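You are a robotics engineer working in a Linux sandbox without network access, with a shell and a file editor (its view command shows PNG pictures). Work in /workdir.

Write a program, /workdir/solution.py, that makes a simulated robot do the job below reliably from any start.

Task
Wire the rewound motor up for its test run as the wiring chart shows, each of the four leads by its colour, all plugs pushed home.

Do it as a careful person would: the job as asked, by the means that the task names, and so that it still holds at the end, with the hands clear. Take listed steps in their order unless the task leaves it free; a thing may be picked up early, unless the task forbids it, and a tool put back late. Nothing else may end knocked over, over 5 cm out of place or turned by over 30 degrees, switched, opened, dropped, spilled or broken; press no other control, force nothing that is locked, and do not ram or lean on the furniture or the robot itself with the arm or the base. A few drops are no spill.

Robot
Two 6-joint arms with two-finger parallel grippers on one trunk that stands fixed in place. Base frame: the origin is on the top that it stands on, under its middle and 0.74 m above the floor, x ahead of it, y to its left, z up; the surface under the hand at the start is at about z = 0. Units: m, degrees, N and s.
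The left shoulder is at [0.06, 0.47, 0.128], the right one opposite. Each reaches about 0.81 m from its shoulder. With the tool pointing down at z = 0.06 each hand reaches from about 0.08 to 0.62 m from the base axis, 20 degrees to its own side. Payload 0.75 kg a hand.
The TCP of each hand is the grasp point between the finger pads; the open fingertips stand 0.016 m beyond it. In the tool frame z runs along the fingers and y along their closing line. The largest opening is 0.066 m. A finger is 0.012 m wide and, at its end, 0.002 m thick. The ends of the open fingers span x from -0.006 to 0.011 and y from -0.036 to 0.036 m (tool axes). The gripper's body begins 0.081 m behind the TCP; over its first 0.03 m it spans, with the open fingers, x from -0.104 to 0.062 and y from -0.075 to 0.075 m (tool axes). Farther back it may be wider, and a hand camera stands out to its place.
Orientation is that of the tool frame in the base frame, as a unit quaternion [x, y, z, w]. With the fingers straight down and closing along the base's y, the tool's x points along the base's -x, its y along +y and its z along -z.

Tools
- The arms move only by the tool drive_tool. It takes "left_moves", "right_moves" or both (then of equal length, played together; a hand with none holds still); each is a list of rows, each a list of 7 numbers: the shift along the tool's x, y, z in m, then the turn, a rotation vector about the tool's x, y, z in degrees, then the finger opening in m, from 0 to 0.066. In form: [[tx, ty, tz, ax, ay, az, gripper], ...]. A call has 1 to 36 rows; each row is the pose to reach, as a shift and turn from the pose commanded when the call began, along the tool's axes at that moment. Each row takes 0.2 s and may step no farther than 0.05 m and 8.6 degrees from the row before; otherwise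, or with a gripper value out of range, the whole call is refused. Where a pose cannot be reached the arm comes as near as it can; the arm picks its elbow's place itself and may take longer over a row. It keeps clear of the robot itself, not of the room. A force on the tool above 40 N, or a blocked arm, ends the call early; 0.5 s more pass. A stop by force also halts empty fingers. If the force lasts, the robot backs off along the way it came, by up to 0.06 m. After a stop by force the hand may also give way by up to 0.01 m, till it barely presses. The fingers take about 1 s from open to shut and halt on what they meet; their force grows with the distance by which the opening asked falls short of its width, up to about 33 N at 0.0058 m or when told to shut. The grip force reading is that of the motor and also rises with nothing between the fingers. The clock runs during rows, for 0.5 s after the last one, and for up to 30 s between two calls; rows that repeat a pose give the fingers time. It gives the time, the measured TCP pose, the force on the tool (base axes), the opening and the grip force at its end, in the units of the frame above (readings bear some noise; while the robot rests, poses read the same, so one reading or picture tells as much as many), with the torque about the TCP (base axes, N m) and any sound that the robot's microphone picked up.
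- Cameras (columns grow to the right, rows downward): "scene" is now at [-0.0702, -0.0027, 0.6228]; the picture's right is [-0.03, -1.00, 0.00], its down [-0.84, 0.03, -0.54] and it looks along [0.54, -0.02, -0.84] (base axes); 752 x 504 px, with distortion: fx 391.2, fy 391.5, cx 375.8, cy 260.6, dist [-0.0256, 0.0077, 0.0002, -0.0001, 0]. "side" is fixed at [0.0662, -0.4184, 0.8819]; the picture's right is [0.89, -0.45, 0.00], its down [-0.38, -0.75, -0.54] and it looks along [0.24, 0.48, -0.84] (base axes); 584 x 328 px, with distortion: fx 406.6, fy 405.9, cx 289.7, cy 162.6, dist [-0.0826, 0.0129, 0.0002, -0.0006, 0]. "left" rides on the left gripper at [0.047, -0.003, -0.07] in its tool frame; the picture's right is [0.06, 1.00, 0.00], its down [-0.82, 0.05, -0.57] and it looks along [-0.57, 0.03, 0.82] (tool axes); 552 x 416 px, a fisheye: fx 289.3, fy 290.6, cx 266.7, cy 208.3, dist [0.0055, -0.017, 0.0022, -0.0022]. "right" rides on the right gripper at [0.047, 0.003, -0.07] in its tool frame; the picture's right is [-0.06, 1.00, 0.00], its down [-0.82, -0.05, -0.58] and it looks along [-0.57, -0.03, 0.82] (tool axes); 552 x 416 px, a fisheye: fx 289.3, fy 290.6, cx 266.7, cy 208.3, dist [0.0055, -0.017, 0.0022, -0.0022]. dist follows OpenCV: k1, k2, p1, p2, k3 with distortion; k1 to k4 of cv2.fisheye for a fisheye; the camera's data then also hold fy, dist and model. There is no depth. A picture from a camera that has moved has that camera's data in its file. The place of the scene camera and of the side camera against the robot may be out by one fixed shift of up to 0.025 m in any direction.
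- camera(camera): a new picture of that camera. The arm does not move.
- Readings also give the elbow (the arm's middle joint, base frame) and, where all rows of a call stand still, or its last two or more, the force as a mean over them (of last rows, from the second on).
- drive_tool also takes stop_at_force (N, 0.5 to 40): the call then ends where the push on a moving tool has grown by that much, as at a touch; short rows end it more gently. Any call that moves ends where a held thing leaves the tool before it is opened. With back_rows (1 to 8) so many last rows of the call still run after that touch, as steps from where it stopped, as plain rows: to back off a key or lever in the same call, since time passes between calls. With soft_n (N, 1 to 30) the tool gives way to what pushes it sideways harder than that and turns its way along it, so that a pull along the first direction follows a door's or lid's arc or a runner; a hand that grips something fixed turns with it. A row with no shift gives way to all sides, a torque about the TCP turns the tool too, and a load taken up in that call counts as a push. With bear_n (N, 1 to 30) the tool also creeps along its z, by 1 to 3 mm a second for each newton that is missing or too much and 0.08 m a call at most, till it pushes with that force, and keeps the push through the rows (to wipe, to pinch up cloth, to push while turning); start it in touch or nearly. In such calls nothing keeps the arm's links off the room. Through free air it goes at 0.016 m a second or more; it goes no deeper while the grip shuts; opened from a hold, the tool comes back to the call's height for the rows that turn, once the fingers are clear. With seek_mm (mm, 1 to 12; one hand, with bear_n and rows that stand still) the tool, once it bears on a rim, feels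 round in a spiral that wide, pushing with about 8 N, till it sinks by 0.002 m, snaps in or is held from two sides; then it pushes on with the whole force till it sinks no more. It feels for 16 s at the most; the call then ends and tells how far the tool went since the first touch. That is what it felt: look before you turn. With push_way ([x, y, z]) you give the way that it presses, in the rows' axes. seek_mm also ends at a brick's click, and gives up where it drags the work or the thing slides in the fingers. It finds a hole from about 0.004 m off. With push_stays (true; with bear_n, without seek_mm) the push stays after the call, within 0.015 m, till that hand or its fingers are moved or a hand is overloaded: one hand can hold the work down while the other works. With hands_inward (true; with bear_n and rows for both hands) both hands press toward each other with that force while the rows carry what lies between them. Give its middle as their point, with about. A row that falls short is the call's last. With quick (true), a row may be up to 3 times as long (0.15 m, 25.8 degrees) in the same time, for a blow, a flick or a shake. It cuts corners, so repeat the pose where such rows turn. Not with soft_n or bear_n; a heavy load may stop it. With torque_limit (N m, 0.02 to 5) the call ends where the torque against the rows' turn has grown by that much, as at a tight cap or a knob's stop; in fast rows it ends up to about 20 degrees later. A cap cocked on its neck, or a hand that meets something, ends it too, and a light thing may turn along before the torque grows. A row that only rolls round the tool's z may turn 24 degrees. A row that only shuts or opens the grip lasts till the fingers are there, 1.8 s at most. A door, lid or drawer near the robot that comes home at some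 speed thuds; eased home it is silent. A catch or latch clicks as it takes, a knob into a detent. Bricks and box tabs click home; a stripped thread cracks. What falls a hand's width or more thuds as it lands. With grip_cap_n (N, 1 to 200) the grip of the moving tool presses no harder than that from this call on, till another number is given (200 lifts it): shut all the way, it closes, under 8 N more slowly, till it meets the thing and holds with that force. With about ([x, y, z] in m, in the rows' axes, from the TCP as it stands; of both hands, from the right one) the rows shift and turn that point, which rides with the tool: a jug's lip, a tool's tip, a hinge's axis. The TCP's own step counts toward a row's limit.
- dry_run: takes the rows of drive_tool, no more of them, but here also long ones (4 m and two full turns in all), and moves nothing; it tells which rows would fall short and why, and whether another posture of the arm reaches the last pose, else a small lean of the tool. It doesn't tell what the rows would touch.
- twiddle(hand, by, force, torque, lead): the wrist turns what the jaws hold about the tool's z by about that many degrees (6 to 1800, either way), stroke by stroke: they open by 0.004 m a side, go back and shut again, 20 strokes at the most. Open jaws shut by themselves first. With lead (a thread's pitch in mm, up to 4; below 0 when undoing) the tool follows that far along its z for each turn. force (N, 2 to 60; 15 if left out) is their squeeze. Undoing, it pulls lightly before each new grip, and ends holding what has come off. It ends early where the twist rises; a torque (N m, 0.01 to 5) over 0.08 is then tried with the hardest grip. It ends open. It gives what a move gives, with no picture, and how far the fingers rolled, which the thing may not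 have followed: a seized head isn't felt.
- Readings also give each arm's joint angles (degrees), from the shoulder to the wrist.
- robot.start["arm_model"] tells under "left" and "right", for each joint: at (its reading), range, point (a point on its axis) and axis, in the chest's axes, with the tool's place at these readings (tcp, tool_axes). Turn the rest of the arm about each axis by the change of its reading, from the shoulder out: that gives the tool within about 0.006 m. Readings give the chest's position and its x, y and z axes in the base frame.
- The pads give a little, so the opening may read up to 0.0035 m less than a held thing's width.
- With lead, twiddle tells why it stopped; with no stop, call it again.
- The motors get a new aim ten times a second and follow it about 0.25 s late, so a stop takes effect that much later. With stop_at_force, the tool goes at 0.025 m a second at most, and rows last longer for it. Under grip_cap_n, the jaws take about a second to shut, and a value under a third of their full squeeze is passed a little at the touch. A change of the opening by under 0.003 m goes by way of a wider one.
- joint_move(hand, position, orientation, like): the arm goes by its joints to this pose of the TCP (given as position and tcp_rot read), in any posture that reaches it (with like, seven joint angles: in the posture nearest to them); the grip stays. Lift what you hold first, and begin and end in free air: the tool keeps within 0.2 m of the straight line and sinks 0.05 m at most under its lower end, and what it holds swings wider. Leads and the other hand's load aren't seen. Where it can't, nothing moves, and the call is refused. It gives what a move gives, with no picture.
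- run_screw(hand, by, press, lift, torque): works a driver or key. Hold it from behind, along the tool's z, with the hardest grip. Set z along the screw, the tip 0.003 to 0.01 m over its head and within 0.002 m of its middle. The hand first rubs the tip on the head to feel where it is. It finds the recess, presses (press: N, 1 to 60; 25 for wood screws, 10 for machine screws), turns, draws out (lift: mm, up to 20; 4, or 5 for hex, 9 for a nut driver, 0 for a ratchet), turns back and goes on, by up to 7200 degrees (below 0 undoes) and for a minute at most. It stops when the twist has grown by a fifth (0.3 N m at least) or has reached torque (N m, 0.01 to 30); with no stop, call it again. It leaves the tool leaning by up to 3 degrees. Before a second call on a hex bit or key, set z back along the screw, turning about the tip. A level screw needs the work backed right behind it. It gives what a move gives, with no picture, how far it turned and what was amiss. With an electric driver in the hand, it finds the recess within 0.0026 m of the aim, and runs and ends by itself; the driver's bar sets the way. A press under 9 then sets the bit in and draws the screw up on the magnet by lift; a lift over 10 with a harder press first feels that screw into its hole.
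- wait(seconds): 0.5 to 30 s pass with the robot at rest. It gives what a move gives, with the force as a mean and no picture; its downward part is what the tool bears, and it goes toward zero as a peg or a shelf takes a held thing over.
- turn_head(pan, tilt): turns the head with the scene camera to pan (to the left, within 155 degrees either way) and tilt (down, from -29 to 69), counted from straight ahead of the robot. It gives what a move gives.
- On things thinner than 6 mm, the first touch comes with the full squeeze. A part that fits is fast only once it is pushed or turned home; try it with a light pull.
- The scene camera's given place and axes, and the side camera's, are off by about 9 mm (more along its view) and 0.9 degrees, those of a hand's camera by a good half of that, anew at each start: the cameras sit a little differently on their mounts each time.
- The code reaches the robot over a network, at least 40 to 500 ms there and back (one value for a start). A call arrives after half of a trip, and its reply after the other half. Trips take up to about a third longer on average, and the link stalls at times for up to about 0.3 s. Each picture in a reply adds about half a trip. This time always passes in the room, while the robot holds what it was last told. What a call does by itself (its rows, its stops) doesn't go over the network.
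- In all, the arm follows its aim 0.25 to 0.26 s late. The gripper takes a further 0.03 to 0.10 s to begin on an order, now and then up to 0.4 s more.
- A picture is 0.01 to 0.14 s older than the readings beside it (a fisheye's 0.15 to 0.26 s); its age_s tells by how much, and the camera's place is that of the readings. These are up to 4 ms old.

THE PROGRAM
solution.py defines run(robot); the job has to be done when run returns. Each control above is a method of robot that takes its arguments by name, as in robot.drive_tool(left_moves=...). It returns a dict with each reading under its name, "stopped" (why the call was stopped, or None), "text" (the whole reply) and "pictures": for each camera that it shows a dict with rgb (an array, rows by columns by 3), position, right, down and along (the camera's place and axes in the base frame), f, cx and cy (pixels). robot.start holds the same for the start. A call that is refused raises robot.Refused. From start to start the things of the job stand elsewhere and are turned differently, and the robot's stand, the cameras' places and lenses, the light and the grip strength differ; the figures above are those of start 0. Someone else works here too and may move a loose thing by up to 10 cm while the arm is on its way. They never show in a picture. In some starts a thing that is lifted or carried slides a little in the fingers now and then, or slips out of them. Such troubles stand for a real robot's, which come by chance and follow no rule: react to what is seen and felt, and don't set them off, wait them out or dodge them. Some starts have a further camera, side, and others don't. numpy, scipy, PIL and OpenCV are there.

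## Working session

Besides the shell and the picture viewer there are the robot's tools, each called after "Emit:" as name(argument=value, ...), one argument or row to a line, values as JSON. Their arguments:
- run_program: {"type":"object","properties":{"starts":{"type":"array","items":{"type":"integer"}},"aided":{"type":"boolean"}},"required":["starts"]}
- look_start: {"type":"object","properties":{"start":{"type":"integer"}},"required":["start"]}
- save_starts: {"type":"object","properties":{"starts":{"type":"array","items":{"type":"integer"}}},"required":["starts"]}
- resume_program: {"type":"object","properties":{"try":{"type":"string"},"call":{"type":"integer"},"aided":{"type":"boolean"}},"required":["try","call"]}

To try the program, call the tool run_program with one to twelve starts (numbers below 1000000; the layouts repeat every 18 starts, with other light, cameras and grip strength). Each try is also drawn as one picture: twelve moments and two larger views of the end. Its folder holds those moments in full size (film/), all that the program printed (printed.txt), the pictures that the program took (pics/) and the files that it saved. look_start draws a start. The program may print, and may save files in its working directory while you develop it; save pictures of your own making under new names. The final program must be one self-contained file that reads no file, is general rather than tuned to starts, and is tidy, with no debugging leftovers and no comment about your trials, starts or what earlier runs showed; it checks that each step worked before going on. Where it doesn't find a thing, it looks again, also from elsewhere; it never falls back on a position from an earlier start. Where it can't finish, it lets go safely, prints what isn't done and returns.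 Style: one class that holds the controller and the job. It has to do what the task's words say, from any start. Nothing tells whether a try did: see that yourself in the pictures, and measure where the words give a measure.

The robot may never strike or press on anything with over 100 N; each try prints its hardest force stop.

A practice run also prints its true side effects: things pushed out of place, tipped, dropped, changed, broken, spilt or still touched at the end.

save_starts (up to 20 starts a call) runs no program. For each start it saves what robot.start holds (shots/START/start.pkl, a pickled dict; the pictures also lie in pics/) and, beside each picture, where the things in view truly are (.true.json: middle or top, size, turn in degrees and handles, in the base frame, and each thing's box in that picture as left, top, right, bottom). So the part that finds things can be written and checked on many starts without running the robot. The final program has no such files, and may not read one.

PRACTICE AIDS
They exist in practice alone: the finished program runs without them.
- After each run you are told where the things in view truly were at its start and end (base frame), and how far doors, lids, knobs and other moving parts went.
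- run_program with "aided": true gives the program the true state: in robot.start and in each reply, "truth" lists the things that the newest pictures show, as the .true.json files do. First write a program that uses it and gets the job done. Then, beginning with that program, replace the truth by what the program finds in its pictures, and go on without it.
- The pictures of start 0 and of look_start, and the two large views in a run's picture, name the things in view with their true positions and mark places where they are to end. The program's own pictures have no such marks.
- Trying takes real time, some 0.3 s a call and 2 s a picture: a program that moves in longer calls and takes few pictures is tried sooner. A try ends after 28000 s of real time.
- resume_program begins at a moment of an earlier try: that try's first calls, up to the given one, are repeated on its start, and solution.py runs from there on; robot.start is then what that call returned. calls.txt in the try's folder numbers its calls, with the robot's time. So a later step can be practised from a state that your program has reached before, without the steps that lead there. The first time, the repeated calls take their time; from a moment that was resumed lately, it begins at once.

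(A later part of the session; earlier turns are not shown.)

Emit:
run_program(
  starts=[99012,99013,99014,99015,99016,99017,412345,523457,634571,745681,856793,77779],
)

```text
start 99012: the program ran to its end; ended at 602 s after 394 calls; force stops 0; side effects: none; picture: runs/047_start99012/film.png
truly, at the start (base frame, m): red test lead middle [0.348, 0.335, 0.003]; red test plug middle [0.24, 0.308, 0.006], turned -54.0 degrees; red test plug middle [0.265, 0.274, 0.006], turned -54.0 degrees; black test lead middle [0.409, 0.401, 0.003]; black test plug middle [0.302, 0.415, 0.006], turned -86.0 degrees; black test plug middle [0.305, 0.373, 0.006], turned -86.0 degrees; yellow test lead middle [0.273, -0.313, 0.003]; yellow test plug middle [0.17, -0.281, 0.006], turned -96.0 degrees; yellow test plug middle [0.165, -0.322, 0.006], turned -96.0 degrees; blue test lead middle [0.384, -0.271, 0.003]; blue test plug middle [0.288, -0.221, 0.006], turned -106.0 degrees; blue test plug middle [0.276, -0.261, 0.006], turned -106.0 degrees; wiring chart middle [0.604, -0.042, 0.133], turned -92.0 degrees
truly, at the end (base frame, m): red test lead middle [0.316, 0.121, 0.094]; red test plug middle [0.285, 0.211, 0.052], turned -95.0 degrees; red test plug middle [0.272, 0.048, 0.052], turned -35.0 degrees; black test lead middle [0.309, 0.124, 0.14]; black test plug middle [0.272, 0.084, 0.052], turned -143.0 degrees; black test plug middle [0.285, 0.169, 0.052], turned -88.0 degrees; yellow test lead middle [0.307, -0.046, 0.134]; yellow test plug middle [0.283, -0.109, 0.052], turned -82.0 degrees; yellow test plug middle [0.272, 0.012, 0.052], turned -7.0 degrees; blue test lead middle [0.312, -0.081, 0.12]; blue test plug middle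 [0.272, -0.024, 0.052], turned -123.0 degrees; blue test plug middle [0.283, -0.151, 0.052], turned -81.0 degrees; slot insulator middle [0.231, 0.556, 0.028], turned 0.0 degrees; slot insulator middle [0.231, 0.59, 0.028], turned 0.0 degrees; black shaft collar middle [0.315, 0.65, 0.01], turned -90.0 degrees; insulator peg board middle [0.23, 0.658, 0.012], turned -90.0 degrees
All four leads are wired as the chart shows, and all plugs are home.

start 99013: the program ran to its end; ended at 681 s after 416 calls; force stops 0; side effects: none; picture: runs/047_start99013/film.png
truly, at the start (base frame, m): red test lead middle [0.218, 0.265, 0.003]; red test plug middle [0.109, 0.265, 0.006], turned -80.0 degrees; red test plug middle [0.117, 0.224, 0.006], turned -74.0 degrees; black test lead middle [0.283, 0.353, 0.003]; black test plug middle [0.175, 0.364, 0.006], turned -85.0 degrees; black test plug middle [0.179, 0.323, 0.006], turned -85.0 degrees; yellow test lead middle [0.287, -0.385, 0.003]; yellow test plug middle [0.206, -0.314, 0.006], turned -120.0 degrees; yellow test plug middle [0.184, -0.35, 0.006], turned -120.0 degrees; blue test lead middle [0.319, -0.226, 0.003]; blue test plug middle [0.211, -0.22, 0.006], turned -82.0 degrees; blue test plug middle [0.217, -0.262, 0.006], turned -82.0 degrees; wiring chart middle [0.565, -0.007, 0.133], turned -91.0 degrees
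truly, at the end (base frame, m): red test lead middle [0.261, 0.127, 0.117]; red test plug middle [0.222, 0.048, 0.052], turned -160.0 degrees; red test plug middle [0.235, 0.211, 0.052], turned -96.0 degrees; black test lead middle [0.255, 0.124, 0.142]; black test plug middle [0.222, 0.084, 0.052], turned -150.0 degrees; black test plug middle [0.235, 0.169, 0.052], turned -96.0 degrees; yellow test lead middle [0.256, -0.047, 0.134]; yellow test plug middle [0.233, -0.109, 0.052], turned -83.0 degrees; yellow test plug middle [0.222, 0.012, 0.052], turned -10.0 degrees; blue test lead middle [0.262, -0.083, 0.119]; blue test plug middle [0.222, -0.024, 0.052], turned -154.0 degrees; blue test plug middle [0.233, -0.151, 0.052], turned -85.0 degrees; slot insulator middle [0.181, 0.556, 0.028], turned 0.0 degrees; knurled lock nut middle [0.265, 0.58, 0.007], turned -90.0 degrees; slot insulator middle [0.181, 0.59, 0.028], turned 0.0 degrees; slot insulator middle [0.181, 0.624, 0.028], turned 0.0 degrees
All four leads are wired as the chart shows, and all plugs are home.

start 99014: the program ran to its end; ended at 644 s after 393 calls; force stops 0; side effects: none; picture: runs/047_start99014/film.png
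truly, at the start (base frame, m): red test lead middle [0.275, 0.345, 0.003]; red test plug middle [0.168, 0.324, 0.006], turned -65.0 degrees; red test plug middle [0.186, 0.286, 0.006], turned -65.0 degrees; black test lead middle [0.389, 0.45, 0.003]; black test plug middle [0.283, 0.427, 0.006], turned -67.0 degrees; black test plug middle [0.3, 0.389, 0.006], turned -67.0 degrees; yellow test lead middle [0.351, -0.3, 0.003]; yellow test plug middle [0.242, -0.291, 0.006], turned -84.0 degrees; yellow test plug middle [0.247, -0.333, 0.006], turned -84.0 degrees; blue test lead middle [0.244, -0.187, 0.003]; blue test plug middle [0.172, -0.125, 0.006], turned -67.0 degrees; blue test plug middle [0.189, -0.163, 0.006], turned -67.0 degrees; wiring chart middle [0.61, 0.025, 0.133], turned -89.0 degrees
truly, at the end (base frame, m): red test lead middle [0.314, 0.127, 0.115]; red test plug middle [0.272, 0.048, 0.052], turned -161.0 degrees; red test plug middle [0.285, 0.211, 0.052], turned -98.0 degrees; black test lead middle [0.309, 0.122, 0.14]; black test plug middle [0.272, 0.084, 0.052], turned -145.0 degrees; black test plug middle [0.285, 0.169, 0.052], turned -105.0 degrees; yellow test lead middle [0.303, -0.047, 0.136]; yellow test plug middle [0.283, -0.109, 0.052], turned -83.0 degrees; yellow test plug middle [0.272, 0.012, 0.052], turned -9.0 degrees; blue test lead middle [0.257, -0.108, 0.051]; blue test plug middle [0.283, -0.151, 0.052], turned -78.0 degrees; blue test plug middle [0.272, -0.024, 0.052], turned -84.0 degrees; slot insulator middle [0.231, 0.556, 0.028], turned 0.0 degrees; slot insulator middle [0.231, 0.59, 0.028], turned 0.0 degrees; knurled lock nut middle [0.315, 0.58, 0.007], turned -90.0 degrees; slot insulator middle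 [0.231, 0.624, 0.028], turned 0.0 degrees
All four leads are wired as the chart shows, and all plugs are home.

start 99015: the program ran to its end; ended at 513 s after 354 calls; force stops 0; side effects: none; picture: runs/047_start99015/film.png
truly, at the start (base frame, m): red test lead middle [0.273, 0.302, 0.003]; red test plug middle [0.166, 0.286, 0.006], turned -70.0 degrees; red test plug middle [0.18, 0.247, 0.006], turned -70.0 degrees; black test lead middle [0.459, 0.366, 0.003]; black test plug middle [0.351, 0.378, 0.006], turned -85.0 degrees; black test plug middle [0.356, 0.34, 0.006], turned -88.0 degrees; yellow test lead middle [0.448, -0.253, 0.003]; yellow test plug middle [0.35, -0.298, 0.006], turned -54.0 degrees; yellow test plug middle [0.374, -0.332, 0.006], turned -54.0 degrees; blue test lead middle [0.237, -0.215, 0.003]; blue test plug middle [0.139, -0.17, 0.006], turned -103.0 degrees; blue test plug middle [0.129, -0.211, 0.006], turned -103.0 degrees; wiring chart middle [0.608, 0.016, 0.133], turned -90.0 degrees
truly, at the end (base frame, m): red test lead middle [0.311, 0.126, 0.119]; red test plug middle [0.272, 0.048, 0.052], turned -163.0 degrees; red test plug middle [0.285, 0.211, 0.052], turned -97.0 degrees; black test lead middle [0.312, 0.122, 0.139]; black test plug middle [0.272, 0.084, 0.052], turned -141.0 degrees; black test plug middle [0.285, 0.169, 0.052], turned -97.0 degrees; yellow test lead middle [0.307, -0.047, 0.134]; yellow test plug middle [0.283, -0.109, 0.052], turned -81.0 degrees; yellow test plug middle [0.272, 0.012, 0.052], turned -9.0 degrees; blue test lead middle [0.299, -0.088, 0.137]; blue test plug middle [0.283, -0.151, 0.052], turned -90.0 degrees; blue test plug middle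 [0.272, -0.024, 0.052], turned -12.0 degrees; slot insulator middle [0.231, 0.556, 0.028], turned 0.0 degrees; slot insulator middle [0.231, 0.59, 0.028], turned 0.0 degrees; knurled lock nut middle [0.315, 0.58, 0.007], turned -90.0 degrees; slot insulator middle [0.231, 0.624, 0.028], turned 0.0 degrees
All four leads are wired as the chart shows, and all plugs are home.

start 99016: the program ran to its end; ended at 534 s after 398 calls; force stops 0; side effects: none; picture: runs/047_start99016/film.png
truly, at the start (base frame, m): red test lead middle [0.239, 0.313, 0.003]; red test plug middle [0.139, 0.269, 0.006], turned -55.0 degrees; red test plug middle [0.163, 0.235, 0.006], turned -55.0 degrees; black test lead middle [0.311, 0.425, 0.003]; black test plug middle [0.202, 0.425, 0.006], turned -79.0 degrees; black test plug middle [0.21, 0.384, 0.006], turned -79.0 degrees; yellow test lead middle [0.385, -0.289, 0.003]; yellow test plug middle [0.276, -0.293, 0.006], turned -77.0 degrees; yellow test plug middle [0.286, -0.334, 0.006], turned -77.0 degrees; blue test lead middle [0.187, -0.241, 0.003]; blue test plug middle [0.112, -0.164, 0.006], turned -125.0 degrees; blue test plug middle [0.088, -0.198, 0.006], turned -125.0 degrees; wiring chart middle [0.561, -0.003, 0.133], turned -91.0 degrees
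truly, at the end (base frame, m): red test lead middle [0.262, 0.127, 0.102]; red test plug middle [0.235, 0.211, 0.052], turned -85.0 degrees; red test plug middle [0.222, 0.048, 0.052], turned -45.0 degrees; black test lead middle [0.261, 0.123, 0.139]; black test plug middle [0.222, 0.084, 0.052], turned -148.0 degrees; black test plug middle [0.235, 0.169, 0.052], turned -98.0 degrees; yellow test lead middle [0.27, -0.044, 0.119]; yellow test plug middle [0.233, -0.109, 0.052], turned -82.0 degrees; yellow test plug middle [0.222, 0.012, 0.052], turned 0.0 degrees; blue test lead middle [0.25, -0.087, 0.135]; blue test plug middle [0.233, -0.151, 0.052], turned -79.0 degrees; blue test plug middle [0.222, -0.024, 0.052], turned -4.0 degrees; slot insulator middle [0.181, 0.556, 0.028], turned 0.0 degrees; knurled lock nut middle [0.265, 0.58, 0.007], turned -90.0 degrees; insulator peg board middle [0.18, 0.658, 0.012], turned -90.0 degrees; wiring chart middle [0.561, -0.003, 0.133], turned -91.0 degrees
All four leads are wired as the chart shows, and all plugs are home.

start 99017: the program ran to its end; ended at 635 s after 479 calls; force stops 0; side effects: none; picture: runs/047_start99017/film.png
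truly, at the start (base frame, m): red test lead middle [0.307, 0.279, 0.003]; red test plug middle [0.201, 0.299, 0.006], turned -90.0 degrees; red test plug middle [0.201, 0.257, 0.006], turned -90.0 degrees; black test lead middle [0.435, 0.387, 0.003]; black test plug middle [0.331, 0.42, 0.006], turned -96.0 degrees; black test plug middle [0.327, 0.378, 0.006], turned -96.0 degrees; yellow test lead middle [0.325, -0.296, 0.003]; yellow test plug middle [0.221, -0.326, 0.006], turned -63.0 degrees; yellow test plug middle [0.24, -0.363, 0.006], turned -63.0 degrees; blue test lead middle [0.356, -0.203, 0.016]; blue test plug middle [0.253, -0.236, 0.006], turned -51.0 degrees; blue test plug middle [0.279, -0.268, 0.006], turned -51.0 degrees; wiring chart middle [0.613, -0.088, 0.133], turned -91.0 degrees
truly, at the end (base frame, m): red test lead middle [0.312, 0.126, 0.116]; red test plug middle [0.272, 0.048, 0.052], turned -159.0 degrees; red test plug middle [0.285, 0.211, 0.052], turned -95.0 degrees; black test lead middle [0.311, 0.122, 0.139]; black test plug middle [0.272, 0.084, 0.052], turned -144.0 degrees; black test plug middle [0.285, 0.169, 0.052], turned -97.0 degrees; yellow test lead middle [0.324, -0.048, 0.115]; yellow test plug middle [0.283, -0.109, 0.052], turned -78.0 degrees; yellow test plug middle [0.272, 0.012, 0.052], turned -41.0 degrees; blue test lead middle [0.314, -0.085, 0.11]; blue test plug middle [0.272, -0.024, 0.052], turned -143.0 degrees; blue test plug middle [0.283, -0.151, 0.052], turned -84.0 degrees; slot insulator middle [0.231, 0.556, 0.028], turned 0.0 degrees; slot insulator middle [0.231, 0.59, 0.028], turned 0.0 degrees; knurled lock nut middle [0.315, 0.58, 0.007], turned -90.0 degrees; slot insulator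 middle [0.231, 0.624, 0.028], turned 0.0 degrees
All four leads are wired as the chart shows, and all plugs are home.

start 412345: the program ran to its end; ended at 532 s after 367 calls; force stops 0; side effects: none; picture: runs/047_start412345/film.png
truly, at the start (base frame, m): red test lead middle [0.409, 0.214, 0.003]; red test plug middle [0.317, 0.272, 0.006], turned -111.0 degrees; red test plug middle [0.302, 0.233, 0.006], turned -111.0 degrees; black test lead middle [0.285, 0.269, 0.003]; black test plug middle [0.22, 0.246, 0.006], turned -105.0 degrees; black test plug middle [0.209, 0.206, 0.006], turned -105.0 degrees; yellow test lead middle [0.36, -0.39, 0.003]; yellow test plug middle [0.26, -0.35, 0.006], turned -101.0 degrees; yellow test plug middle [0.252, -0.391, 0.006], turned -101.0 degrees; blue test lead middle [0.257, -0.297, 0.003]; blue test plug middle [0.161, -0.246, 0.006], turned -107.0 degrees; blue test plug middle [0.149, -0.287, 0.006], turned -107.0 degrees; wiring chart middle [0.613, 0.004, 0.133], turned -90.0 degrees; slot insulator middle [0.231, 0.506, 0.028], turned 0.0 degrees
truly, at the end (base frame, m): red test lead middle [0.31, 0.075, 0.109]; red test plug middle [0.285, 0.161, 0.052], turned -99.0 degrees; red test plug middle [0.272, -0.002, 0.052], turned -23.0 degrees; black test lead middle [0.232, 0.085, 0.069]; black test plug middle [0.285, 0.119, 0.052], turned -96.0 degrees; black test plug middle [0.272, 0.034, 0.052], turned 37.0 degrees; yellow test lead middle [0.303, -0.098, 0.138]; yellow test plug middle [0.283, -0.159, 0.052], turned -83.0 degrees; yellow test plug middle [0.272, -0.038, 0.052], turned -28.0 degrees; blue test lead middle [0.3, -0.137, 0.136]; blue test plug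 middle [0.283, -0.201, 0.052], turned -82.0 degrees; blue test plug middle [0.272, -0.074, 0.052], turned -20.0 degrees; slot insulator middle [0.231, 0.506, 0.028], turned 0.0 degrees; slot insulator middle [0.231, 0.574, 0.028], turned 0.0 degrees; insulator peg board middle [0.23, 0.608, 0.012], turned -90.0 degrees; green index plate middle [0.32, 0.68, 0.005], turned -90.0 degrees
All four leads are wired as the chart shows, and all plugs are home.

start 523457: the program ran to its end; ended at 595 s after 467 calls; force stops 0; side effects: none; picture: runs/047_start523457/film.png
truly, at the start (base frame, m): red test lead middle [0.307, 0.279, 0.003]; red test plug middle [0.201, 0.299, 0.006], turned -90.0 degrees; red test plug middle [0.201, 0.257, 0.006], turned -90.0 degrees; black test lead middle [0.435, 0.387, 0.003]; black test plug middle [0.331, 0.42, 0.006], turned -96.0 degrees; black test plug middle [0.327, 0.378, 0.006], turned -96.0 degrees; yellow test lead middle [0.325, -0.296, 0.003]; yellow test plug middle [0.221, -0.326, 0.006], turned -63.0 degrees; yellow test plug middle [0.24, -0.363, 0.006], turned -63.0 degrees; blue test lead middle [0.356, -0.203, 0.016]; blue test plug middle [0.253, -0.236, 0.006], turned -51.0 degrees; blue test plug middle [0.279, -0.268, 0.006], turned -51.0 degrees; wiring chart middle [0.613, -0.088, 0.133], turned -91.0 degrees
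truly, at the end (base frame, m): red test lead middle [0.31, 0.126, 0.119]; red test plug middle [0.272, 0.048, 0.052], turned -161.0 degrees; red test plug middle [0.285, 0.211, 0.052], turned -95.0 degrees; black test lead middle [0.309, 0.122, 0.14]; black test plug middle [0.272, 0.084, 0.052], turned -146.0 degrees; black test plug middle [0.285, 0.169, 0.052], turned -98.0 degrees; yellow test lead middle [0.324, -0.048, 0.113]; yellow test plug middle [0.283, -0.109, 0.052], turned -72.0 degrees; yellow test plug middle [0.272, 0.012, 0.052], turned -39.0 degrees; blue test lead middle [0.314, -0.085, 0.111]; blue test plug middle [0.272, -0.024, 0.052], turned -153.0 degrees; blue test plug middle [0.283, -0.151, 0.052], turned -84.0 degrees; slot insulator middle [0.231, 0.556, 0.028], turned 0.0 degrees; slot insulator middle [0.231, 0.59, 0.028], turned 0.0 degrees; knurled lock nut middle [0.315, 0.58, 0.007], turned -90.0 degrees; slot insulator middle [0.231, 0.624, 0.028], turned 0.0 degrees
All four leads are wired as the chart shows, and all plugs are home.

start 634571: the program ran to its end; ended at 479 s after 400 calls; force stops 0; side effects: none; picture: runs/047_start634571/film.png
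truly, at the start (base frame, m): red test lead middle [0.307, 0.279, 0.003]; red test plug middle [0.201, 0.299, 0.006], turned -90.0 degrees; red test plug middle [0.201, 0.257, 0.006], turned -90.0 degrees; black test lead middle [0.435, 0.387, 0.003]; black test plug middle [0.331, 0.42, 0.006], turned -96.0 degrees; black test plug middle [0.327, 0.378, 0.006], turned -96.0 degrees; yellow test lead middle [0.325, -0.296, 0.003]; yellow test plug middle [0.221, -0.326, 0.006], turned -63.0 degrees; yellow test plug middle [0.24, -0.363, 0.006], turned -63.0 degrees; blue test lead middle [0.356, -0.203, 0.016]; blue test plug middle [0.253, -0.236, 0.006], turned -51.0 degrees; blue test plug middle [0.279, -0.268, 0.006], turned -51.0 degrees; wiring chart middle [0.613, -0.088, 0.133], turned -91.0 degrees; slot insulator middle [0.231, 0.556, 0.028], turned 0.0 degrees
truly, at the end (base frame, m): red test lead middle [0.312, 0.126, 0.118]; red test plug middle [0.272, 0.048, 0.052], turned -163.0 degrees; red test plug middle [0.285, 0.211, 0.052], turned -92.0 degrees; black test lead middle [0.312, 0.122, 0.139]; black test plug middle [0.272, 0.084, 0.052], turned -142.0 degrees; black test plug middle [0.285, 0.169, 0.052], turned -95.0 degrees; yellow test lead middle [0.308, -0.047, 0.135]; yellow test plug middle [0.283, -0.109, 0.052], turned -79.0 degrees; yellow test plug middle [0.272, 0.012, 0.052], turned -24.0 degrees; blue test lead middle [0.311, -0.083, 0.115]; blue test plug middle [0.272, -0.024, 0.052], turned -128.0 degrees; blue test plug middle [0.283, -0.151, 0.052], turned -90.0 degrees; slot insulator middle [0.231, 0.556, 0.028], turned 0.0 degrees; slot insulator middle [0.231, 0.59, 0.028], turned 0.0 degrees; knurled lock nut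 middle [0.315, 0.58, 0.007], turned -90.0 degrees; slot insulator middle [0.231, 0.624, 0.028], turned 0.0 degrees
All four leads are wired as the chart shows, and all plugs are home.

start 745681: the program ran to its end; ended at 440 s after 346 calls; force stops 0; side effects: none; picture: runs/047_start745681/film.png
truly, at the start (base frame, m): red test lead middle [0.218, 0.265, 0.003]; red test plug middle [0.109, 0.265, 0.006], turned -80.0 degrees; red test plug middle [0.117, 0.224, 0.006], turned -74.0 degrees; black test lead middle [0.283, 0.353, 0.003]; black test plug middle [0.175, 0.364, 0.006], turned -85.0 degrees; black test plug middle [0.179, 0.323, 0.006], turned -85.0 degrees; yellow test lead middle [0.287, -0.385, 0.003]; yellow test plug middle [0.206, -0.314, 0.006], turned -120.0 degrees; yellow test plug middle [0.184, -0.35, 0.006], turned -120.0 degrees; blue test lead middle [0.319, -0.226, 0.003]; blue test plug middle [0.211, -0.22, 0.006], turned -82.0 degrees; blue test plug middle [0.217, -0.262, 0.006], turned -82.0 degrees; wiring chart middle [0.565, -0.007, 0.133], turned -91.0 degrees; slot insulator middle [0.181, 0.556, 0.028], turned 0.0 degrees
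truly, at the end (base frame, m): red test lead middle [0.258, 0.126, 0.12]; red test plug middle [0.222, 0.048, 0.052], turned -174.0 degrees; red test plug middle [0.235, 0.211, 0.052], turned -102.0 degrees; black test lead middle [0.258, 0.123, 0.141]; black test plug middle [0.222, 0.084, 0.052], turned -155.0 degrees; black test plug middle [0.235, 0.169, 0.052], turned -104.0 degrees; yellow test lead middle [0.26, -0.047, 0.133]; yellow test plug middle [0.233, -0.109, 0.052], turned -85.0 degrees; yellow test plug middle [0.222, 0.012, 0.052], turned -24.0 degrees; blue test lead middle [0.263, -0.083, 0.118]; blue test plug middle [0.222, -0.024, 0.052], turned -156.0 degrees; blue test plug middle [0.233, -0.151, 0.052], turned -86.0 degrees; slot insulator middle [0.181, 0.556, 0.028], turned 0.0 degrees; knurled lock nut middle [0.265, 0.58, 0.007], turned -90.0 degrees; slot insulator middle [0.181, 0.59, 0.028], turned 0.0 degrees; slot insulator middle [0.181, 0.624, 0.028], turned 0.0 degrees
All four leads are wired as the chart shows, and all plugs are home.

start 856793: the program ran to its end; ended at 560 s after 361 calls; force stops 0; side effects: none; picture: runs/047_start856793/film.png
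truly, at the start (base frame, m): red test lead middle [0.232, 0.129, 0.003]; red test plug middle [0.166, 0.1, 0.006], turned -101.0 degrees; red test plug middle [0.158, 0.059, 0.006], turned -101.0 degrees; black test lead middle [0.283, 0.3, 0.003]; black test plug middle [0.176, 0.287, 0.006], turned -72.0 degrees; black test plug middle [0.188, 0.247, 0.006], turned -72.0 degrees; yellow test lead middle [0.484, -0.398, 0.003]; yellow test plug middle [0.376, -0.391, 0.006], turned -82.0 degrees; yellow test plug middle [0.382, -0.433, 0.006], turned -82.0 degrees; blue test lead middle [0.237, -0.334, 0.003]; blue test plug middle [0.147, -0.274, 0.006], turned -112.0 degrees; blue test plug middle [0.131, -0.313, 0.006], turned -112.0 degrees; wiring chart middle [0.611, 0.046, 0.133], turned -88.0 degrees
truly, at the end (base frame, m): red test lead middle [0.267, 0.055, 0.07]; red test plug middle [0.285, 0.111, 0.052], turned -94.0 degrees; red test plug middle [0.272, -0.052, 0.052], turned -94.0 degrees; black test lead middle [0.303, 0.024, 0.144]; black test plug middle [0.272, -0.016, 0.052], turned -171.0 degrees; black test plug middle [0.285, 0.069, 0.052], turned -101.0 degrees; yellow test lead middle [0.306, -0.147, 0.135]; yellow test plug middle [0.283, -0.209, 0.052], turned -83.0 degrees; yellow test plug middle [0.272, -0.088, 0.052], turned -20.0 degrees; blue test lead middle [0.302, -0.187, 0.136]; blue test plug middle [0.283, -0.251, 0.052], turned -81.0 degrees; blue test plug middle [0.272, -0.124, 0.052], turned -19.0 degrees; slot insulator middle [0.231, 0.456, 0.028], turned 0.0 degrees; knurled lock nut middle [0.315, 0.48, 0.007], turned -90.0 degrees; black shaft collar middle [0.315, 0.55, 0.01], turned -90.0 degrees; insulator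 peg board middle [0.23, 0.558, 0.012], turned -90.0 degrees
All four leads are wired as the chart shows, and all plugs are home.

start 77779: the program ran to its end; ended at 540 s after 398 calls; force stops 0; side effects: none; picture: runs/047_start77779/film.png
truly, at the start (base frame, m): red test lead middle [0.409, 0.214, 0.003]; red test plug middle [0.317, 0.272, 0.006], turned -111.0 degrees; red test plug middle [0.302, 0.233, 0.006], turned -111.0 degrees; black test lead middle [0.285, 0.269, 0.003]; black test plug middle [0.22, 0.246, 0.006], turned -105.0 degrees; black test plug middle [0.209, 0.206, 0.006], turned -105.0 degrees; yellow test lead middle [0.36, -0.39, 0.003]; yellow test plug middle [0.26, -0.35, 0.006], turned -101.0 degrees; yellow test plug middle [0.252, -0.391, 0.006], turned -101.0 degrees; blue test lead middle [0.257, -0.297, 0.003]; blue test plug middle [0.161, -0.246, 0.006], turned -107.0 degrees; blue test plug middle [0.149, -0.287, 0.006], turned -107.0 degrees; wiring chart middle [0.613, 0.004, 0.133], turned -90.0 degrees
truly, at the end (base frame, m): red test lead middle [0.31, 0.076, 0.11]; red test plug middle [0.285, 0.161, 0.052], turned -98.0 degrees; red test plug middle [0.272, -0.002, 0.052], turned -7.0 degrees; black test lead middle [0.231, 0.103, 0.082]; black test plug middle [0.285, 0.119, 0.052], turned -94.0 degrees; black test plug middle [0.272, 0.034, 0.052], turned 33.0 degrees; yellow test lead middle [0.305, -0.098, 0.136]; yellow test plug middle [0.283, -0.159, 0.052], turned -86.0 degrees; yellow test plug middle [0.272, -0.038, 0.052], turned -53.0 degrees; blue test lead middle [0.297, -0.138, 0.138]; blue test plug middle [0.283, -0.201, 0.052], turned -86.0 degrees;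 blue test plug middle [0.272, -0.074, 0.052], turned -19.0 degrees; slot insulator middle [0.231, 0.574, 0.028], turned 0.0 degrees; slot insulator middle [0.231, 0.608, 0.028], turned 0.0 degrees; black shaft collar middle [0.315, 0.6, 0.01], turned -90.0 degrees; insulator peg board middle [0.23, 0.608, 0.012], turned -90.0 degrees
All four leads are wired as the chart shows, and all plugs are home.
```

View /workdir/runs/047_start856793/film.png

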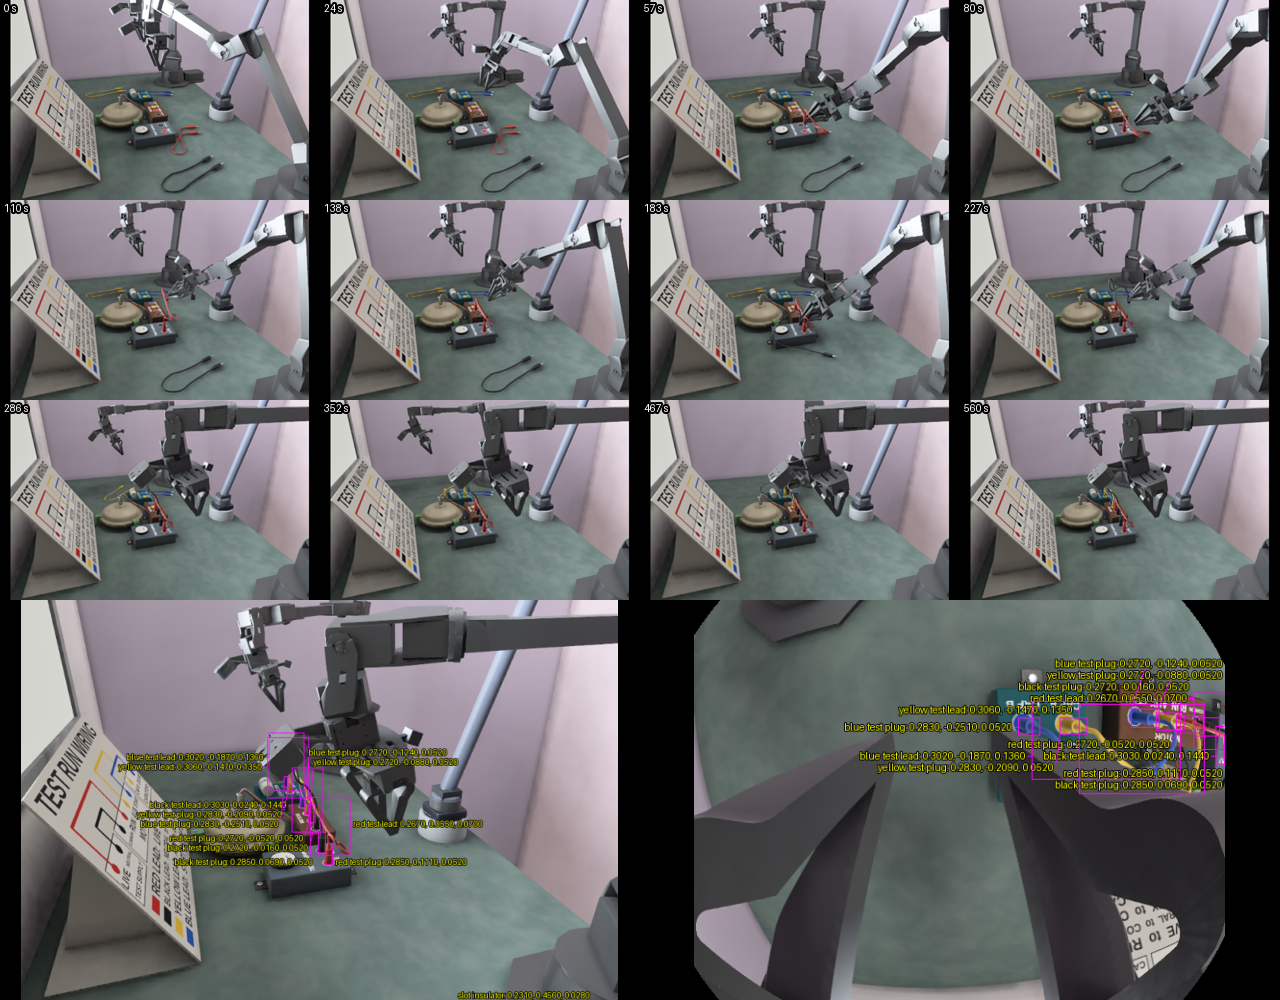

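```bash
cd /workdir && sed -n 1,420p solution.py
```

```text
"""Wires the rewound motor up for its test run.

Each lead joins the two sockets of its own colour, as the wiring chart shows. A plug is picked
off the bench with the hand leaning over its cable, stood upright by leaning the hand the other
way, steered to its socket by the hand's camera and pushed home. The arms are read inexactly,
so every picture of the boxes also refines a model of where the hands truly are.
"""
from functools import lru_cache
from itertools import product
from types import SimpleNamespace as Record

import cv2
import numpy as np
from scipy.optimize import least_squares
from scipy.spatial.transform import Rotation

# The chart: each lead's colour, with the box and the name of its two sockets.
CHART = {
    "red": {"supply": "LIVE", "motor": "RUN"},
    "black": {"supply": "NEUTRAL", "motor": "COMMON"},
    "yellow": {"capacitor": "CAP A", "motor": "AUX"},
    "blue": {"capacitor": "CAP B", "motor": "START"},
}
LEADS = {"left": ("red", "black"), "right": ("yellow", "blue")}    # the arm that wires each lead
# The boxes, measured from the middle of their row of sockets: x to the back, y along the row.
# Their parts (x, y, top, radius) are the meter; the motor, its wires and clamps; the capacitor.
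BOXES = {
    "supply": Record(
        sockets={"black": -0.021, "red": 0.021}, back=0.106, half=0.043,
        parts=[(0.075, 0, 0.05, 0.023)]),
    "motor": Record(
        sockets={"blue": -0.054, "yellow": -0.018, "red": 0.018, "black": 0.054},
        back=0.029, half=0.073,
        parts=[(0.135, 0, 0.055, 0.085), (0.135, 0, 0.068, 0.06), (0.135, 0, 0.115, 0.02),
               ((0.03, 0.07), (-0.03, 0.03), 0.07), ((0.07, 0.135), (-0.02, 0.02), 0.1),
               ((0.075, 0.105), (-0.095, 0.095), 0.045)]),
    "capacitor": Record(
        sockets={"blue": -0.021, "yellow": 0.021}, back=0.075, half=0.043,
        parts=[((0.04, 0.064), (-0.034, 0.034), 0.073)]),
}
BOX_FRONT = -0.034
BOX_TOP = 0.040
RING = 0.0108           # outer radius of the white ring round a socket
BARREL = 0.006          # radius of a plug's barrel
HALF_BARREL = 0.014     # half of its length; a plug's place is the middle of its barrel
PIN = 0.014             # length of the pin
HOME = 0.0016           # a plug that seems to stand less than this above its seat is home
FINGER_END = 0.016      # the fingertips' z in the tool frame ...
FINGER_EDGES = (-0.002, 0.0084)     # ... and the x of their two corners
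# Sections (x0, x1, y0, y1, z) through a finger, from its pad outward, and through the rest of the
# hand: its rail, its camera, the bracket opposite and its motor.
FINGER = [(-0.002, 0.0084, 0, 0.002, FINGER_END), (-0.010, 0.016, 0, 0.020, -0.020),
          (-0.011, 0.018, 0, 0.056, -0.026), (-0.018, 0.022, 0, 0.056, -0.075)]
PALM = [((-0.03, 0.03, -0.075, 0.075, -0.078), (-0.03, 0.03, -0.075, 0.075, -0.111)),
        ((0.04, 0.06, -0.016, 0.016, -0.068), (0.03, 0.062, -0.016, 0.016, -0.1)),
        ((-0.065, -0.03, -0.024, 0.024, -0.082), (-0.104, -0.03, -0.024, 0.024, -0.096)),
        ((-0.104, -0.03, -0.024, 0.024, -0.096), (-0.112, -0.03, -0.024, 0.024, -0.12)),
        ((-0.035, 0.035, -0.035, 0.035, -0.13), (-0.03, 0.03, -0.03, 0.03, -0.18))]
GRIP = np.array([0.002, 0, 0.012])  # where a barrel lies between the pads, in the tool frame
OPEN = 0.066
TOUCH = 6.5             # an upward force on the hand, in N, beyond what the joints' friction feigns
TEXEL = 0.0005          # pixel size of the flattened pictures of a box's top
UP = np.array([0.0, 0.0, 1.0])
SIDEWAYS = np.array([0.0, 1.0, 0.0])    # the fingers' closing line, in the tool frame
DOWNWARD = np.diag([-1.0, 1, -1])   # the tool's axes with the fingers straight down
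JOINTS = [0, 1, 3, 4, 5, 6]         # the joints that move, among the seven that are read
EASY = np.radians([45, 0, 90, 0, 90, 45])   # a posture over the bench, well within their ranges
STIFFNESS = np.array([195, 210, 320, 75, 140, 17])  # of those joints, in N m a radian

# Spread of an arm's unknown errors: its joints' zeros, the seat of its base, the seat of its
# hand, and a rest that changes with the posture.
REST = np.r_[[0.0004] * 3, np.radians([0.06] * 3)]
ARM_ERRORS = np.r_[np.radians([1.5, 0.4, 0.4, 2.5, 2.5, 2.5]), [0.0007] * 3, np.radians([0.1] * 3),
                   [0.0007] * 3, np.radians([0.4] * 3), REST]


# ---------------------------------------------------------------------------------- geometry

def unit(v):
    return v / (np.linalg.norm(v, axis=-1, keepdims=True) + 1e-12)


def skew(v):
    return np.array([[0, -v[2], v[1]], [v[2], 0, -v[0]], [-v[1], v[0], 0]])


def turn(vector):
    """Rotation matrix of a rotation vector."""
    angle = np.sqrt(np.dot(vector, vector)) + 1e-15
    k = skew(vector) / angle
    return np.eye(3) + np.sin(angle) * k + (1 - np.cos(angle)) * k @ k


def turn_vector(rotation):
    return Rotation.from_matrix(rotation).as_rotvec()


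def frame(rotation, place):
    pose = np.eye(4)
    pose[:3, :3], pose[:3, 3] = rotation, place
    return pose


def inverse(pose):
    return frame(pose[:3, :3].T, -pose[:3, :3].T @ pose[:3, 3])


def carry(pose, points):
    """Points of a frame, expressed in the frame that holds its pose."""
    return np.asarray(points) @ pose[:3, :3].T + pose[:3, 3]


def nudged(pose, twist):
    """The pose shifted by twist[:3] and turned about its own origin by twist[3:]."""
    return frame(turn(twist[3:]) @ pose[:3, :3], pose[:3, 3] + twist[:3])


def twist_to(goal, pose):
    return np.r_[goal[:3, 3] - pose[:3, 3], turn_vector(goal[:3, :3] @ pose[:3, :3].T)]


def heading(degrees):
    return turn(UP * np.radians(degrees))[:, 0]


def bearing(direction):
    return np.degrees(np.arctan2(direction[1], direction[0]))


def attitude(yaw, lean, tilt=0):
    """Tool axes: the fingers swung from straight down toward yaw by lean, and sideways by tilt."""
    return Rotation.from_euler("ZXY", [yaw, tilt, -lean], degrees=True).as_matrix() @ DOWNWARD


def pose_of(stance):
    """The tool's pose in a stance: the place of the GRIP point, then yaw, lean and tilt."""
    axes = attitude(*stance[3:])
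    return frame(axes, stance[:3] - axes @ GRIP)


def stance_of(pose):
    yaw, tilt, pitch = Rotation.from_matrix(pose[:3, :3] @ DOWNWARD).as_euler("ZXY", degrees=True)
    return np.r_[carry(pose, GRIP), yaw, -pitch, tilt]


def raised(stance, height):
    return stance + np.r_[height * UP, 0, 0, 0]


def backed(stance, distance, height):
    """A stance drawn back against its yaw and raised."""
    return stance + np.r_[height * UP - distance * heading(stance[3]), 0, 0, 0]


def hovering(seat):
    """The stance before a socket from which the hand's camera overlooks it."""
    return np.r_[backed(seat, 0.04, 0.05)[:4], min(seat[4], 58), 0]


def clear_of_bench(stance, opening):
    """A grasp's stance, raised by what the lower fingertip of a tilted hand needs."""
    return raised(stance, opening / 2 * abs(np.sin(np.radians(stance[5]))))


def grid(xs, ys, z):
    x, y = np.meshgrid(xs, ys, indexing="ij")
    return np.stack([x, y, np.full_like(x, z)], -1)


# -------------------------------------------------------------------------------- kinematics

def make_arm(start, name, index):
    model = start["arm_model"][name]
    chest = np.array(start["chest position"])
    axes = Rotation.from_matrix(np.array(model["tool_axes"]).T).as_matrix()
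    home = frame(axes, model["tcp"] + chest)
    size = len(ARM_ERRORS)
    return Record(
        name=name, side=1 if name == "left" else -1, errors=slice(index * size, (index + 1) * size),
        zero=np.radians(model["at"])[JOINTS], limits=np.radians(model["range"])[JOINTS],
        points=np.array(model["point"])[JOINTS] + chest, axes=unit(np.array(model["axis"])[JOINTS]),
        home=home, grip=OPEN, q=None, order=None, seen_at=None, balance=None,
        mount=inverse(home) @ make_view(start["pictures"][name]).pose,
        droop=np.zeros(6), slack=np.radians([0.17, 0.9, 0.42, 0.15, 0.28, 0.1]))


def chain(arm, q):
    """The tool's pose as read at joint angles q, its Jacobian, and the joints' places."""
    moved = np.eye(4)
    points, axes = np.zeros((6, 3)), np.zeros((6, 3))
    for j, (point, axis) in enumerate(zip(arm.points, arm.axes)):
        points[j], axes[j] = carry(moved, point), moved[:3, :3] @ axis
        rotation = turn(axis * (q[j] - arm.zero[j]))
        moved = moved @ frame(rotation, point - rotation @ point)
    pose = moved @ arm.home
    return pose, np.c_[np.cross(axes, pose[:3, 3] - points), axes].T, points


def read_joints(arm, reply):
    """Joint angles, refined by the pose reading, which is rounded more finely."""
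    q = np.radians(reply[arm.name + "_joint angles"])[JOINTS]
    read = frame(Rotation.from_quat(reply[arm.name + "_tcp_rot"]).as_matrix(),
                 reply[arm.name + "_position"])
    pose, jacobian, _ = chain(arm, q)
    weight = np.repeat([6.0, 0.9], 3)
    rows = jacobian * weight[:, None]
    return q + np.linalg.solve(rows.T @ rows + np.eye(6), rows.T @ (weight * twist_to(read, pose)))


def true_tool(arm, q, errors):
    """The tool's true pose and how it changes with each error; the first six are the joints."""
    pose, jacobian, points = chain(arm, q + errors[:6])
    effect = np.c_[jacobian, np.eye(6), np.zeros((6, 6)), np.eye(6)]
    effect[:3, 9:12] = skew(points[0] - pose[:3, 3])
    effect[:3, 12:15] = effect[3:, 15:18] = pose[:3, :3]
    return nudged(pose, effect[:, 6:] @ errors[6:]), effect


# ---------------------------------------------------------------------------------- pictures

def make_view(picture):
    axes = np.array([picture["right"], picture["down"], picture["along"]]).T
    return Record(rgb=np.asarray(picture["rgb"], np.float32), dist=np.array(picture["dist"]),
                  focal=np.array([picture["f"], picture["fy"]]),
                  centre=np.array([picture["cx"], picture["cy"]]),
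                  pose=frame(Rotation.from_matrix(axes).as_matrix(), picture["position"]))


def fisheye_gain(view, angle):
    return np.polyval([*view.dist[::-1], 1], np.minimum(angle, 1.4) ** 2)


def project(view, points, pose=None):
    local = carry(inverse(view.pose if pose is None else pose), points)
    radius = np.hypot(local[..., 0], local[..., 1]) + 1e-12
    angle = np.arctan2(radius, local[..., 2])
    scale = angle * fisheye_gain(view, angle) / radius
    return local[..., :2] * scale[..., None] * view.focal + view.centre


def pixel_rates(view, points):
    """How the pixels of points change as the points shift, in pixels a metre."""
    pixels = project(view, points)
    return np.stack([project(view, points + d) - pixels for d in np.eye(3) * 1e-5], -1) / 1e-5


def in_picture(view, pixels, margin=3):
    size = np.array(view.rgb.shape[1::-1])
    inside = np.all((pixels > margin) & (pixels < size - 1 - margin), -1)
    return inside & (np.linalg.norm((pixels - view.centre) / view.focal, axis=-1) < 1.0)


def sample(image, pixels):
    pixels = pixels.astype(np.float32)
    return cv2.remap(image, pixels[..., 0], pixels[..., 1], cv2.INTER_LINEAR,
                     borderMode=cv2.BORDER_REPLICATE)


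def slopes(image, blur=0.7):
    """Brightness gradients along the rows and along the columns."""
    smooth = cv2.GaussianBlur(image, (0, 0), blur)
    return cv2.Sobel(smooth, -1, 0, 1) / 8, cv2.Sobel(smooth, -1, 1, 0) / 8


def peaks(score, least, apart):
    """Indices of the local maxima of a score map, best first."""
    tops = np.argwhere((score > least) & (score == cv2.dilate(score, np.ones((apart, apart)))))
    return sorted(map(tuple, tops), key=lambda at: -score[at])


def vertex(before, at, after):
    """Offset of a peak from the middle of three samples."""
    return np.clip((before - after) / (2 * (before - 2 * at + after) - 1e-9), -1, 1)


def summit(score):
    """Place of a score map's maximum, to a part of a cell and from the map's middle; its value."""
    inner = score[1:-1, 1:-1]
    i, j = np.add(np.unravel_index(inner.argmax(), inner.shape), 1)
    place = [i + vertex(*score[i - 1:i + 2, j]), j + vertex(*score[i, j - 1:j + 2])]
    return place - (np.array(score.shape) - 1) / 2, score[i, j]


# ----------------------------------------------------------------------- the hand's own fingers

def finger_outline(side, opening):
    """Points along a fingertip's outline in the tool frame, and the outline's direction there."""
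    far, near = (np.array([x, opening / 2 + 0.0003, FINGER_END]) for x in FINGER_EDGES)
    lines = [(far, [-0.004, 0, -0.022]), (far, near - far), (near, [0.004, 0.01, -0.022])]
    along = np.linspace(0.08, 0.92, 16)[:, None]
    points = np.vstack([origin + along * way for origin, way in lines])
    ways = np.repeat([way for _, way in lines], len(along), 0)
    return points * [1, side, 1], ways * [1, side, 1]


def lasting_edges(views):
    """The edges that pictures have in common, as vectors at twice their angle.

    Hue counts more than brightness, since a finger may be just as bright as the bench.
    """
    edges = 0
    for view in views:
        hue = cv2.GaussianBlur(view.rgb - view.rgb.mean(-1, keepdims=True), (0, 0), 1)
        down, right = slopes(view.rgb + 2 * hue)
        doubled = np.dstack([(right ** 2 - down ** 2).mean(-1), (2 * right * down).mean(-1)])
        size = np.sqrt(np.linalg.norm(doubled, axis=-1))
        edges += doubled / ((size + 1e-3) * (cv2.dilate(size, np.ones((5, 5))) + 1))[..., None]
    return edges


def match_fingertip(view, edges, mount, side, reach):
    """How well an open fingertip's outline lies on edges, for each shift of up to reach pixels."""
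    steps = np.arange(-reach, reach + 1.0)
    shifts = grid(steps, steps, 0)[..., :2].reshape(-1, 1, 2)
    points, ways = finger_outline(side, OPEN)
    pixels = project(view, points, mount)
    x, y = unit(project(view, points + 0.01 * ways, mount) - pixels).T
    agree = sample(edges, pixels + shifts) * np.c_[y * y - x * x, -2 * x * y]
    return agree.sum((1, 2)).reshape(len(steps), -1)


def fit_mount(views, nominal):
    """The camera's pose in the tool frame, from where the open fingertips show in its pictures."""
    view, edges = views[0], lasting_edges(views)
    tips = np.array([finger_outline(side, OPEN)[0][24] for side in (1, -1)])
    leeway = np.ones((81, 17))      # how differently the two tips can be shifted, in pixels
    spread = np.r_[[0.004] * 3, np.radians([0.4] * 3)]
    error = np.zeros(6)
    for reach in (50, 5, 2):
        mount = nudged(nominal, error * spread)
        scores = [match_fingertip(view, edges, mount, side, reach) for side in (1, -1)]
        found = project(view, tips, mount) + [summit(own + cv2.dilate(other, leeway))[0]
                                              for own, other in (scores, scores[::-1])]
        error = least_squares(lambda e: np.r_[
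            (project(view, tips, nudged(nominal, e * spread)) - found).ravel() / 0.2, e], error).x
    return nudged(nominal, error * spread)


def white_balance(views, mount):
    """Gains that give the hand's grey fingers, and so all else, their true colours."""
    grey = np.mean([view.rgb[finger_mask(view, mount, OPEN) > 0].mean(0) for view in views], 0)
    return grey.mean() / grey


def finger_mask(view, mount, opening):
    """1 where the hand's own fingers hide the picture."""
    mask = np.zeros(view.rgb.shape[:2], np.uint8)
    sections = [(-0.003, 0.009, 0.001, FINGER_END), (-0.010, 0.016, 0.020, -0.020),
                (-0.011, 0.018, 0.058, -0.026), (-0.018, 0.022, 0.060, -0.075)]
    for side in (1, -1):
        corners = np.array([[[x, side * (opening / 2 + y), z] for x in (x0, x1) for y in (0, thick)]
                            for x0, x1, thick, z in sections])
        for pair in zip(corners, corners[1:]):
            ends = np.vstack(pair)
            pixels = project(view, (ends[:, None] + ends[None]).reshape(-1, 3) / 2, mount)
            cv2.fillConvexPoly(mask, cv2.convexHull(pixels.round().astype(np.int32)), 1)
    return cv2.dilate(mask, np.ones((3, 3))).astype(np.float32)


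def visible(view, pixels):
    """Which pixels lie in the picture and beside the fingers."""
    hidden = sample(view.fingers, pixels.reshape(-1, *pixels.shape[-2:]))
    return in_picture(view, pixels) & (hidden.reshape(pixels.shape[:-1]) < 0.5)


# ------------------------------------------------------------------------- boxes and sockets

def find_rings(view):
    """The white-edged sockets in a picture: place, pixel and colour of each."""
    plane = grid(np.arange(0.08, 0.55, 0.001), np.arange(-0.42, 0.42, 0.001), BOX_TOP)
    grey = view.rgb.mean(-1)
    along_x, along_y = slopes(sample(grey, project(view, plane)))
    size = np.hypot(along_x, along_y) + 2
    i, j = np.mgrid[-18:19, -18:19] * 0.001
    distance = np.hypot(i, j) + 1e-9
    radii = RING * 1.07 ** np.arange(-3, 4)
    scores = []
    for radius in radii:
        band = np.exp(-0.5 * ((distance - radius - 0.0004) / 0.0006) ** 2)
        band /= -band.sum() * distance
        scores.append(cv2.filter2D(along_x / size, -1, band * i)
                      + cv2.filter2D(along_y / size, -1, band * j))
    scores = np.array(scores)
    best = scores.max(0)
    spokes = np.array([[heading(a) for a in range(0, 360, 10)]])
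    rings = []
    for i, j in peaks(best[2:-2, 2:-2], 0.6, 15):
        place = plane[i + 2, j + 2] + np.r_[summit(best[i:i + 5, j:j + 5])[0] * 0.001, 0]
        radius = radii[scores[:, i + 2, j + 2].argmax()]
        middle = np.median(sample(view.rgb, project(view, place + spokes * 0.58 * radius))[0], 0)
        r, g, b = middle / (middle.sum() + 20)
        votes = {"red": r - g - 0.05, "yellow": min(r, g) - b - 0.01, "blue": b - r - 0.07,
                 "black": 0.03}
        place, share = centre_ring(view, place, radius)
        if share > 0.8:
            rings.append(Record(place=place, pixel=project(view, place),
                                colour=max(votes, key=votes.get)))
    return rings


def centre_ring(view, place, radius):
    """The exact middle of a ring near place, and the share of its rim that shows."""
    angles = np.arange(48) * np.pi / 24
    spokes = np.c_[np.cos(angles), np.sin(angles), 0 * angles]
    offsets = np.arange(-0.0024, 0.0025, 0.0002)
    pixels = project(view, place + spokes[:, None] * (radius + offsets)[:, None])
    profile = cv2.GaussianBlur(sample(view.rgb, pixels).mean(-1), (9, 1), 2,
                               borderType=cv2.BORDER_REPLICATE)
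    fall = -np.gradient(profile, axis=1)
    fall = np.maximum(fall - 0.6 * fall.max(1, keepdims=True), 1e-9)
    rim = fall @ offsets / fall.sum(1)
    shapes = np.c_[spokes[:, :2], np.ones(48), np.cos(2 * angles), np.sin(2 * angles)]
    fit, misfit = robust_solve(shapes, rim / 0.0002, np.full(5, 100.0), np.zeros(5))
    return place + np.r_[fit[:2] * 0.0002, 0], np.mean(abs(misfit) < 2)


def robust_solve(rows, values, spread, expected):
    """Linear fit that discounts outliers; values have unit noise, the unknowns a normal prior."""
    weight = np.ones(len(values))
    for tolerance in (8, 4, 2, 1.5, 1.5, 1.5):
```

```bash
cd /workdir && ls runs/047_start856793/film; ls shots | tr '\n' ' '; cat dev/pat.py; for r in runs/046_* runs/047_*; do echo "$r: $(cat $r/printed.txt | tr '\n' '|' | cut -c1-200)"; done
```

```text
00_0s.png
01_24s.png
02_57s.png
03_80s.png
04_110s.png
05_138s.png
06_183s.png
07_227s.png
08_286s.png
09_352s.png
10_467s.png
11_560s.png
0 1 10 11 12 13 14 15 16 17 2 3 4 5 567899 6 63013 63016 7 8 9 import sys
for run in sys.argv[1:]:
    L=[l.split() for l in open(f'/workdir/runs/{run}/calls.txt')]
    t=0; segs=[]; cur=[]
    for n,tt,_,k in L:
        d=float(tt)-t; t=float(tt)
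        if k=='camera': segs.append((int(n),cur)); cur=[]
        else: cur.append(round(d*10))
    print('==',run)
    print(' '.join((','.join(map(str,c)) if len(c)<13 else f'{len(c)}x..'+','.join(map(str,c[-6:])))+f'[{n}]' for n,c in segs[10:]))
runs/046_start99000: All four leads are wired as the chart shows, and all plugs are home.|
runs/046_start99001: All four leads are wired as the chart shows, and all plugs are home.|
runs/046_start99002: All four leads are wired as the chart shows, and all plugs are home.|
runs/046_start99003: All four leads are wired as the chart shows, and all plugs are home.|
runs/046_start99004: All four leads are wired as the chart shows, and all plugs are home.|
runs/046_start99005: All four leads are wired as the chart shows, and all plugs are home.|
runs/046_start99006: All four leads are wired as the chart shows, and all plugs are home.|
runs/046_start99007: All four leads are wired as the chart shows, and all plugs are home.|
runs/046_start99008: All four leads are wired as the chart shows, and all plugs are home.|
runs/046_start99009: All four leads are wired as the chart shows, and all plugs are home.|
runs/046_start99010: All four leads are wired as the chart shows, and all plugs are home.|
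runs/046_start99011: All four leads are wired as the chart shows, and all plugs are home.|
runs/047_start412345: All four leads are wired as the chart shows, and all plugs are home.|
runs/047_start523457: All four leads are wired as the chart shows, and all plugs are home.|
runs/047_start634571: All four leads are wired as the chart shows, and all plugs are home.|
runs/047_start745681: All four leads are wired as the chart shows, and all plugs are home.|
runs/047_start77779: All four leads are wired as the chart shows, and all plugs are home.|
runs/047_start856793: All four leads are wired as the chart shows, and all plugs are home.|
runs/047_start99012: All four leads are wired as the chart shows, and all plugs are home.|
runs/047_start99013: All four leads are wired as the chart shows, and all plugs are home.|
runs/047_start99014: All four leads are wired as the chart shows, and all plugs are home.|
runs/047_start99015: All four leads are wired as the chart shows, and all plugs are home.|
runs/047_start99016: All four leads are wired as the chart shows, and all plugs are home.|
runs/047_start99017: All four leads are wired as the chart shows, and all plugs are home.|
```

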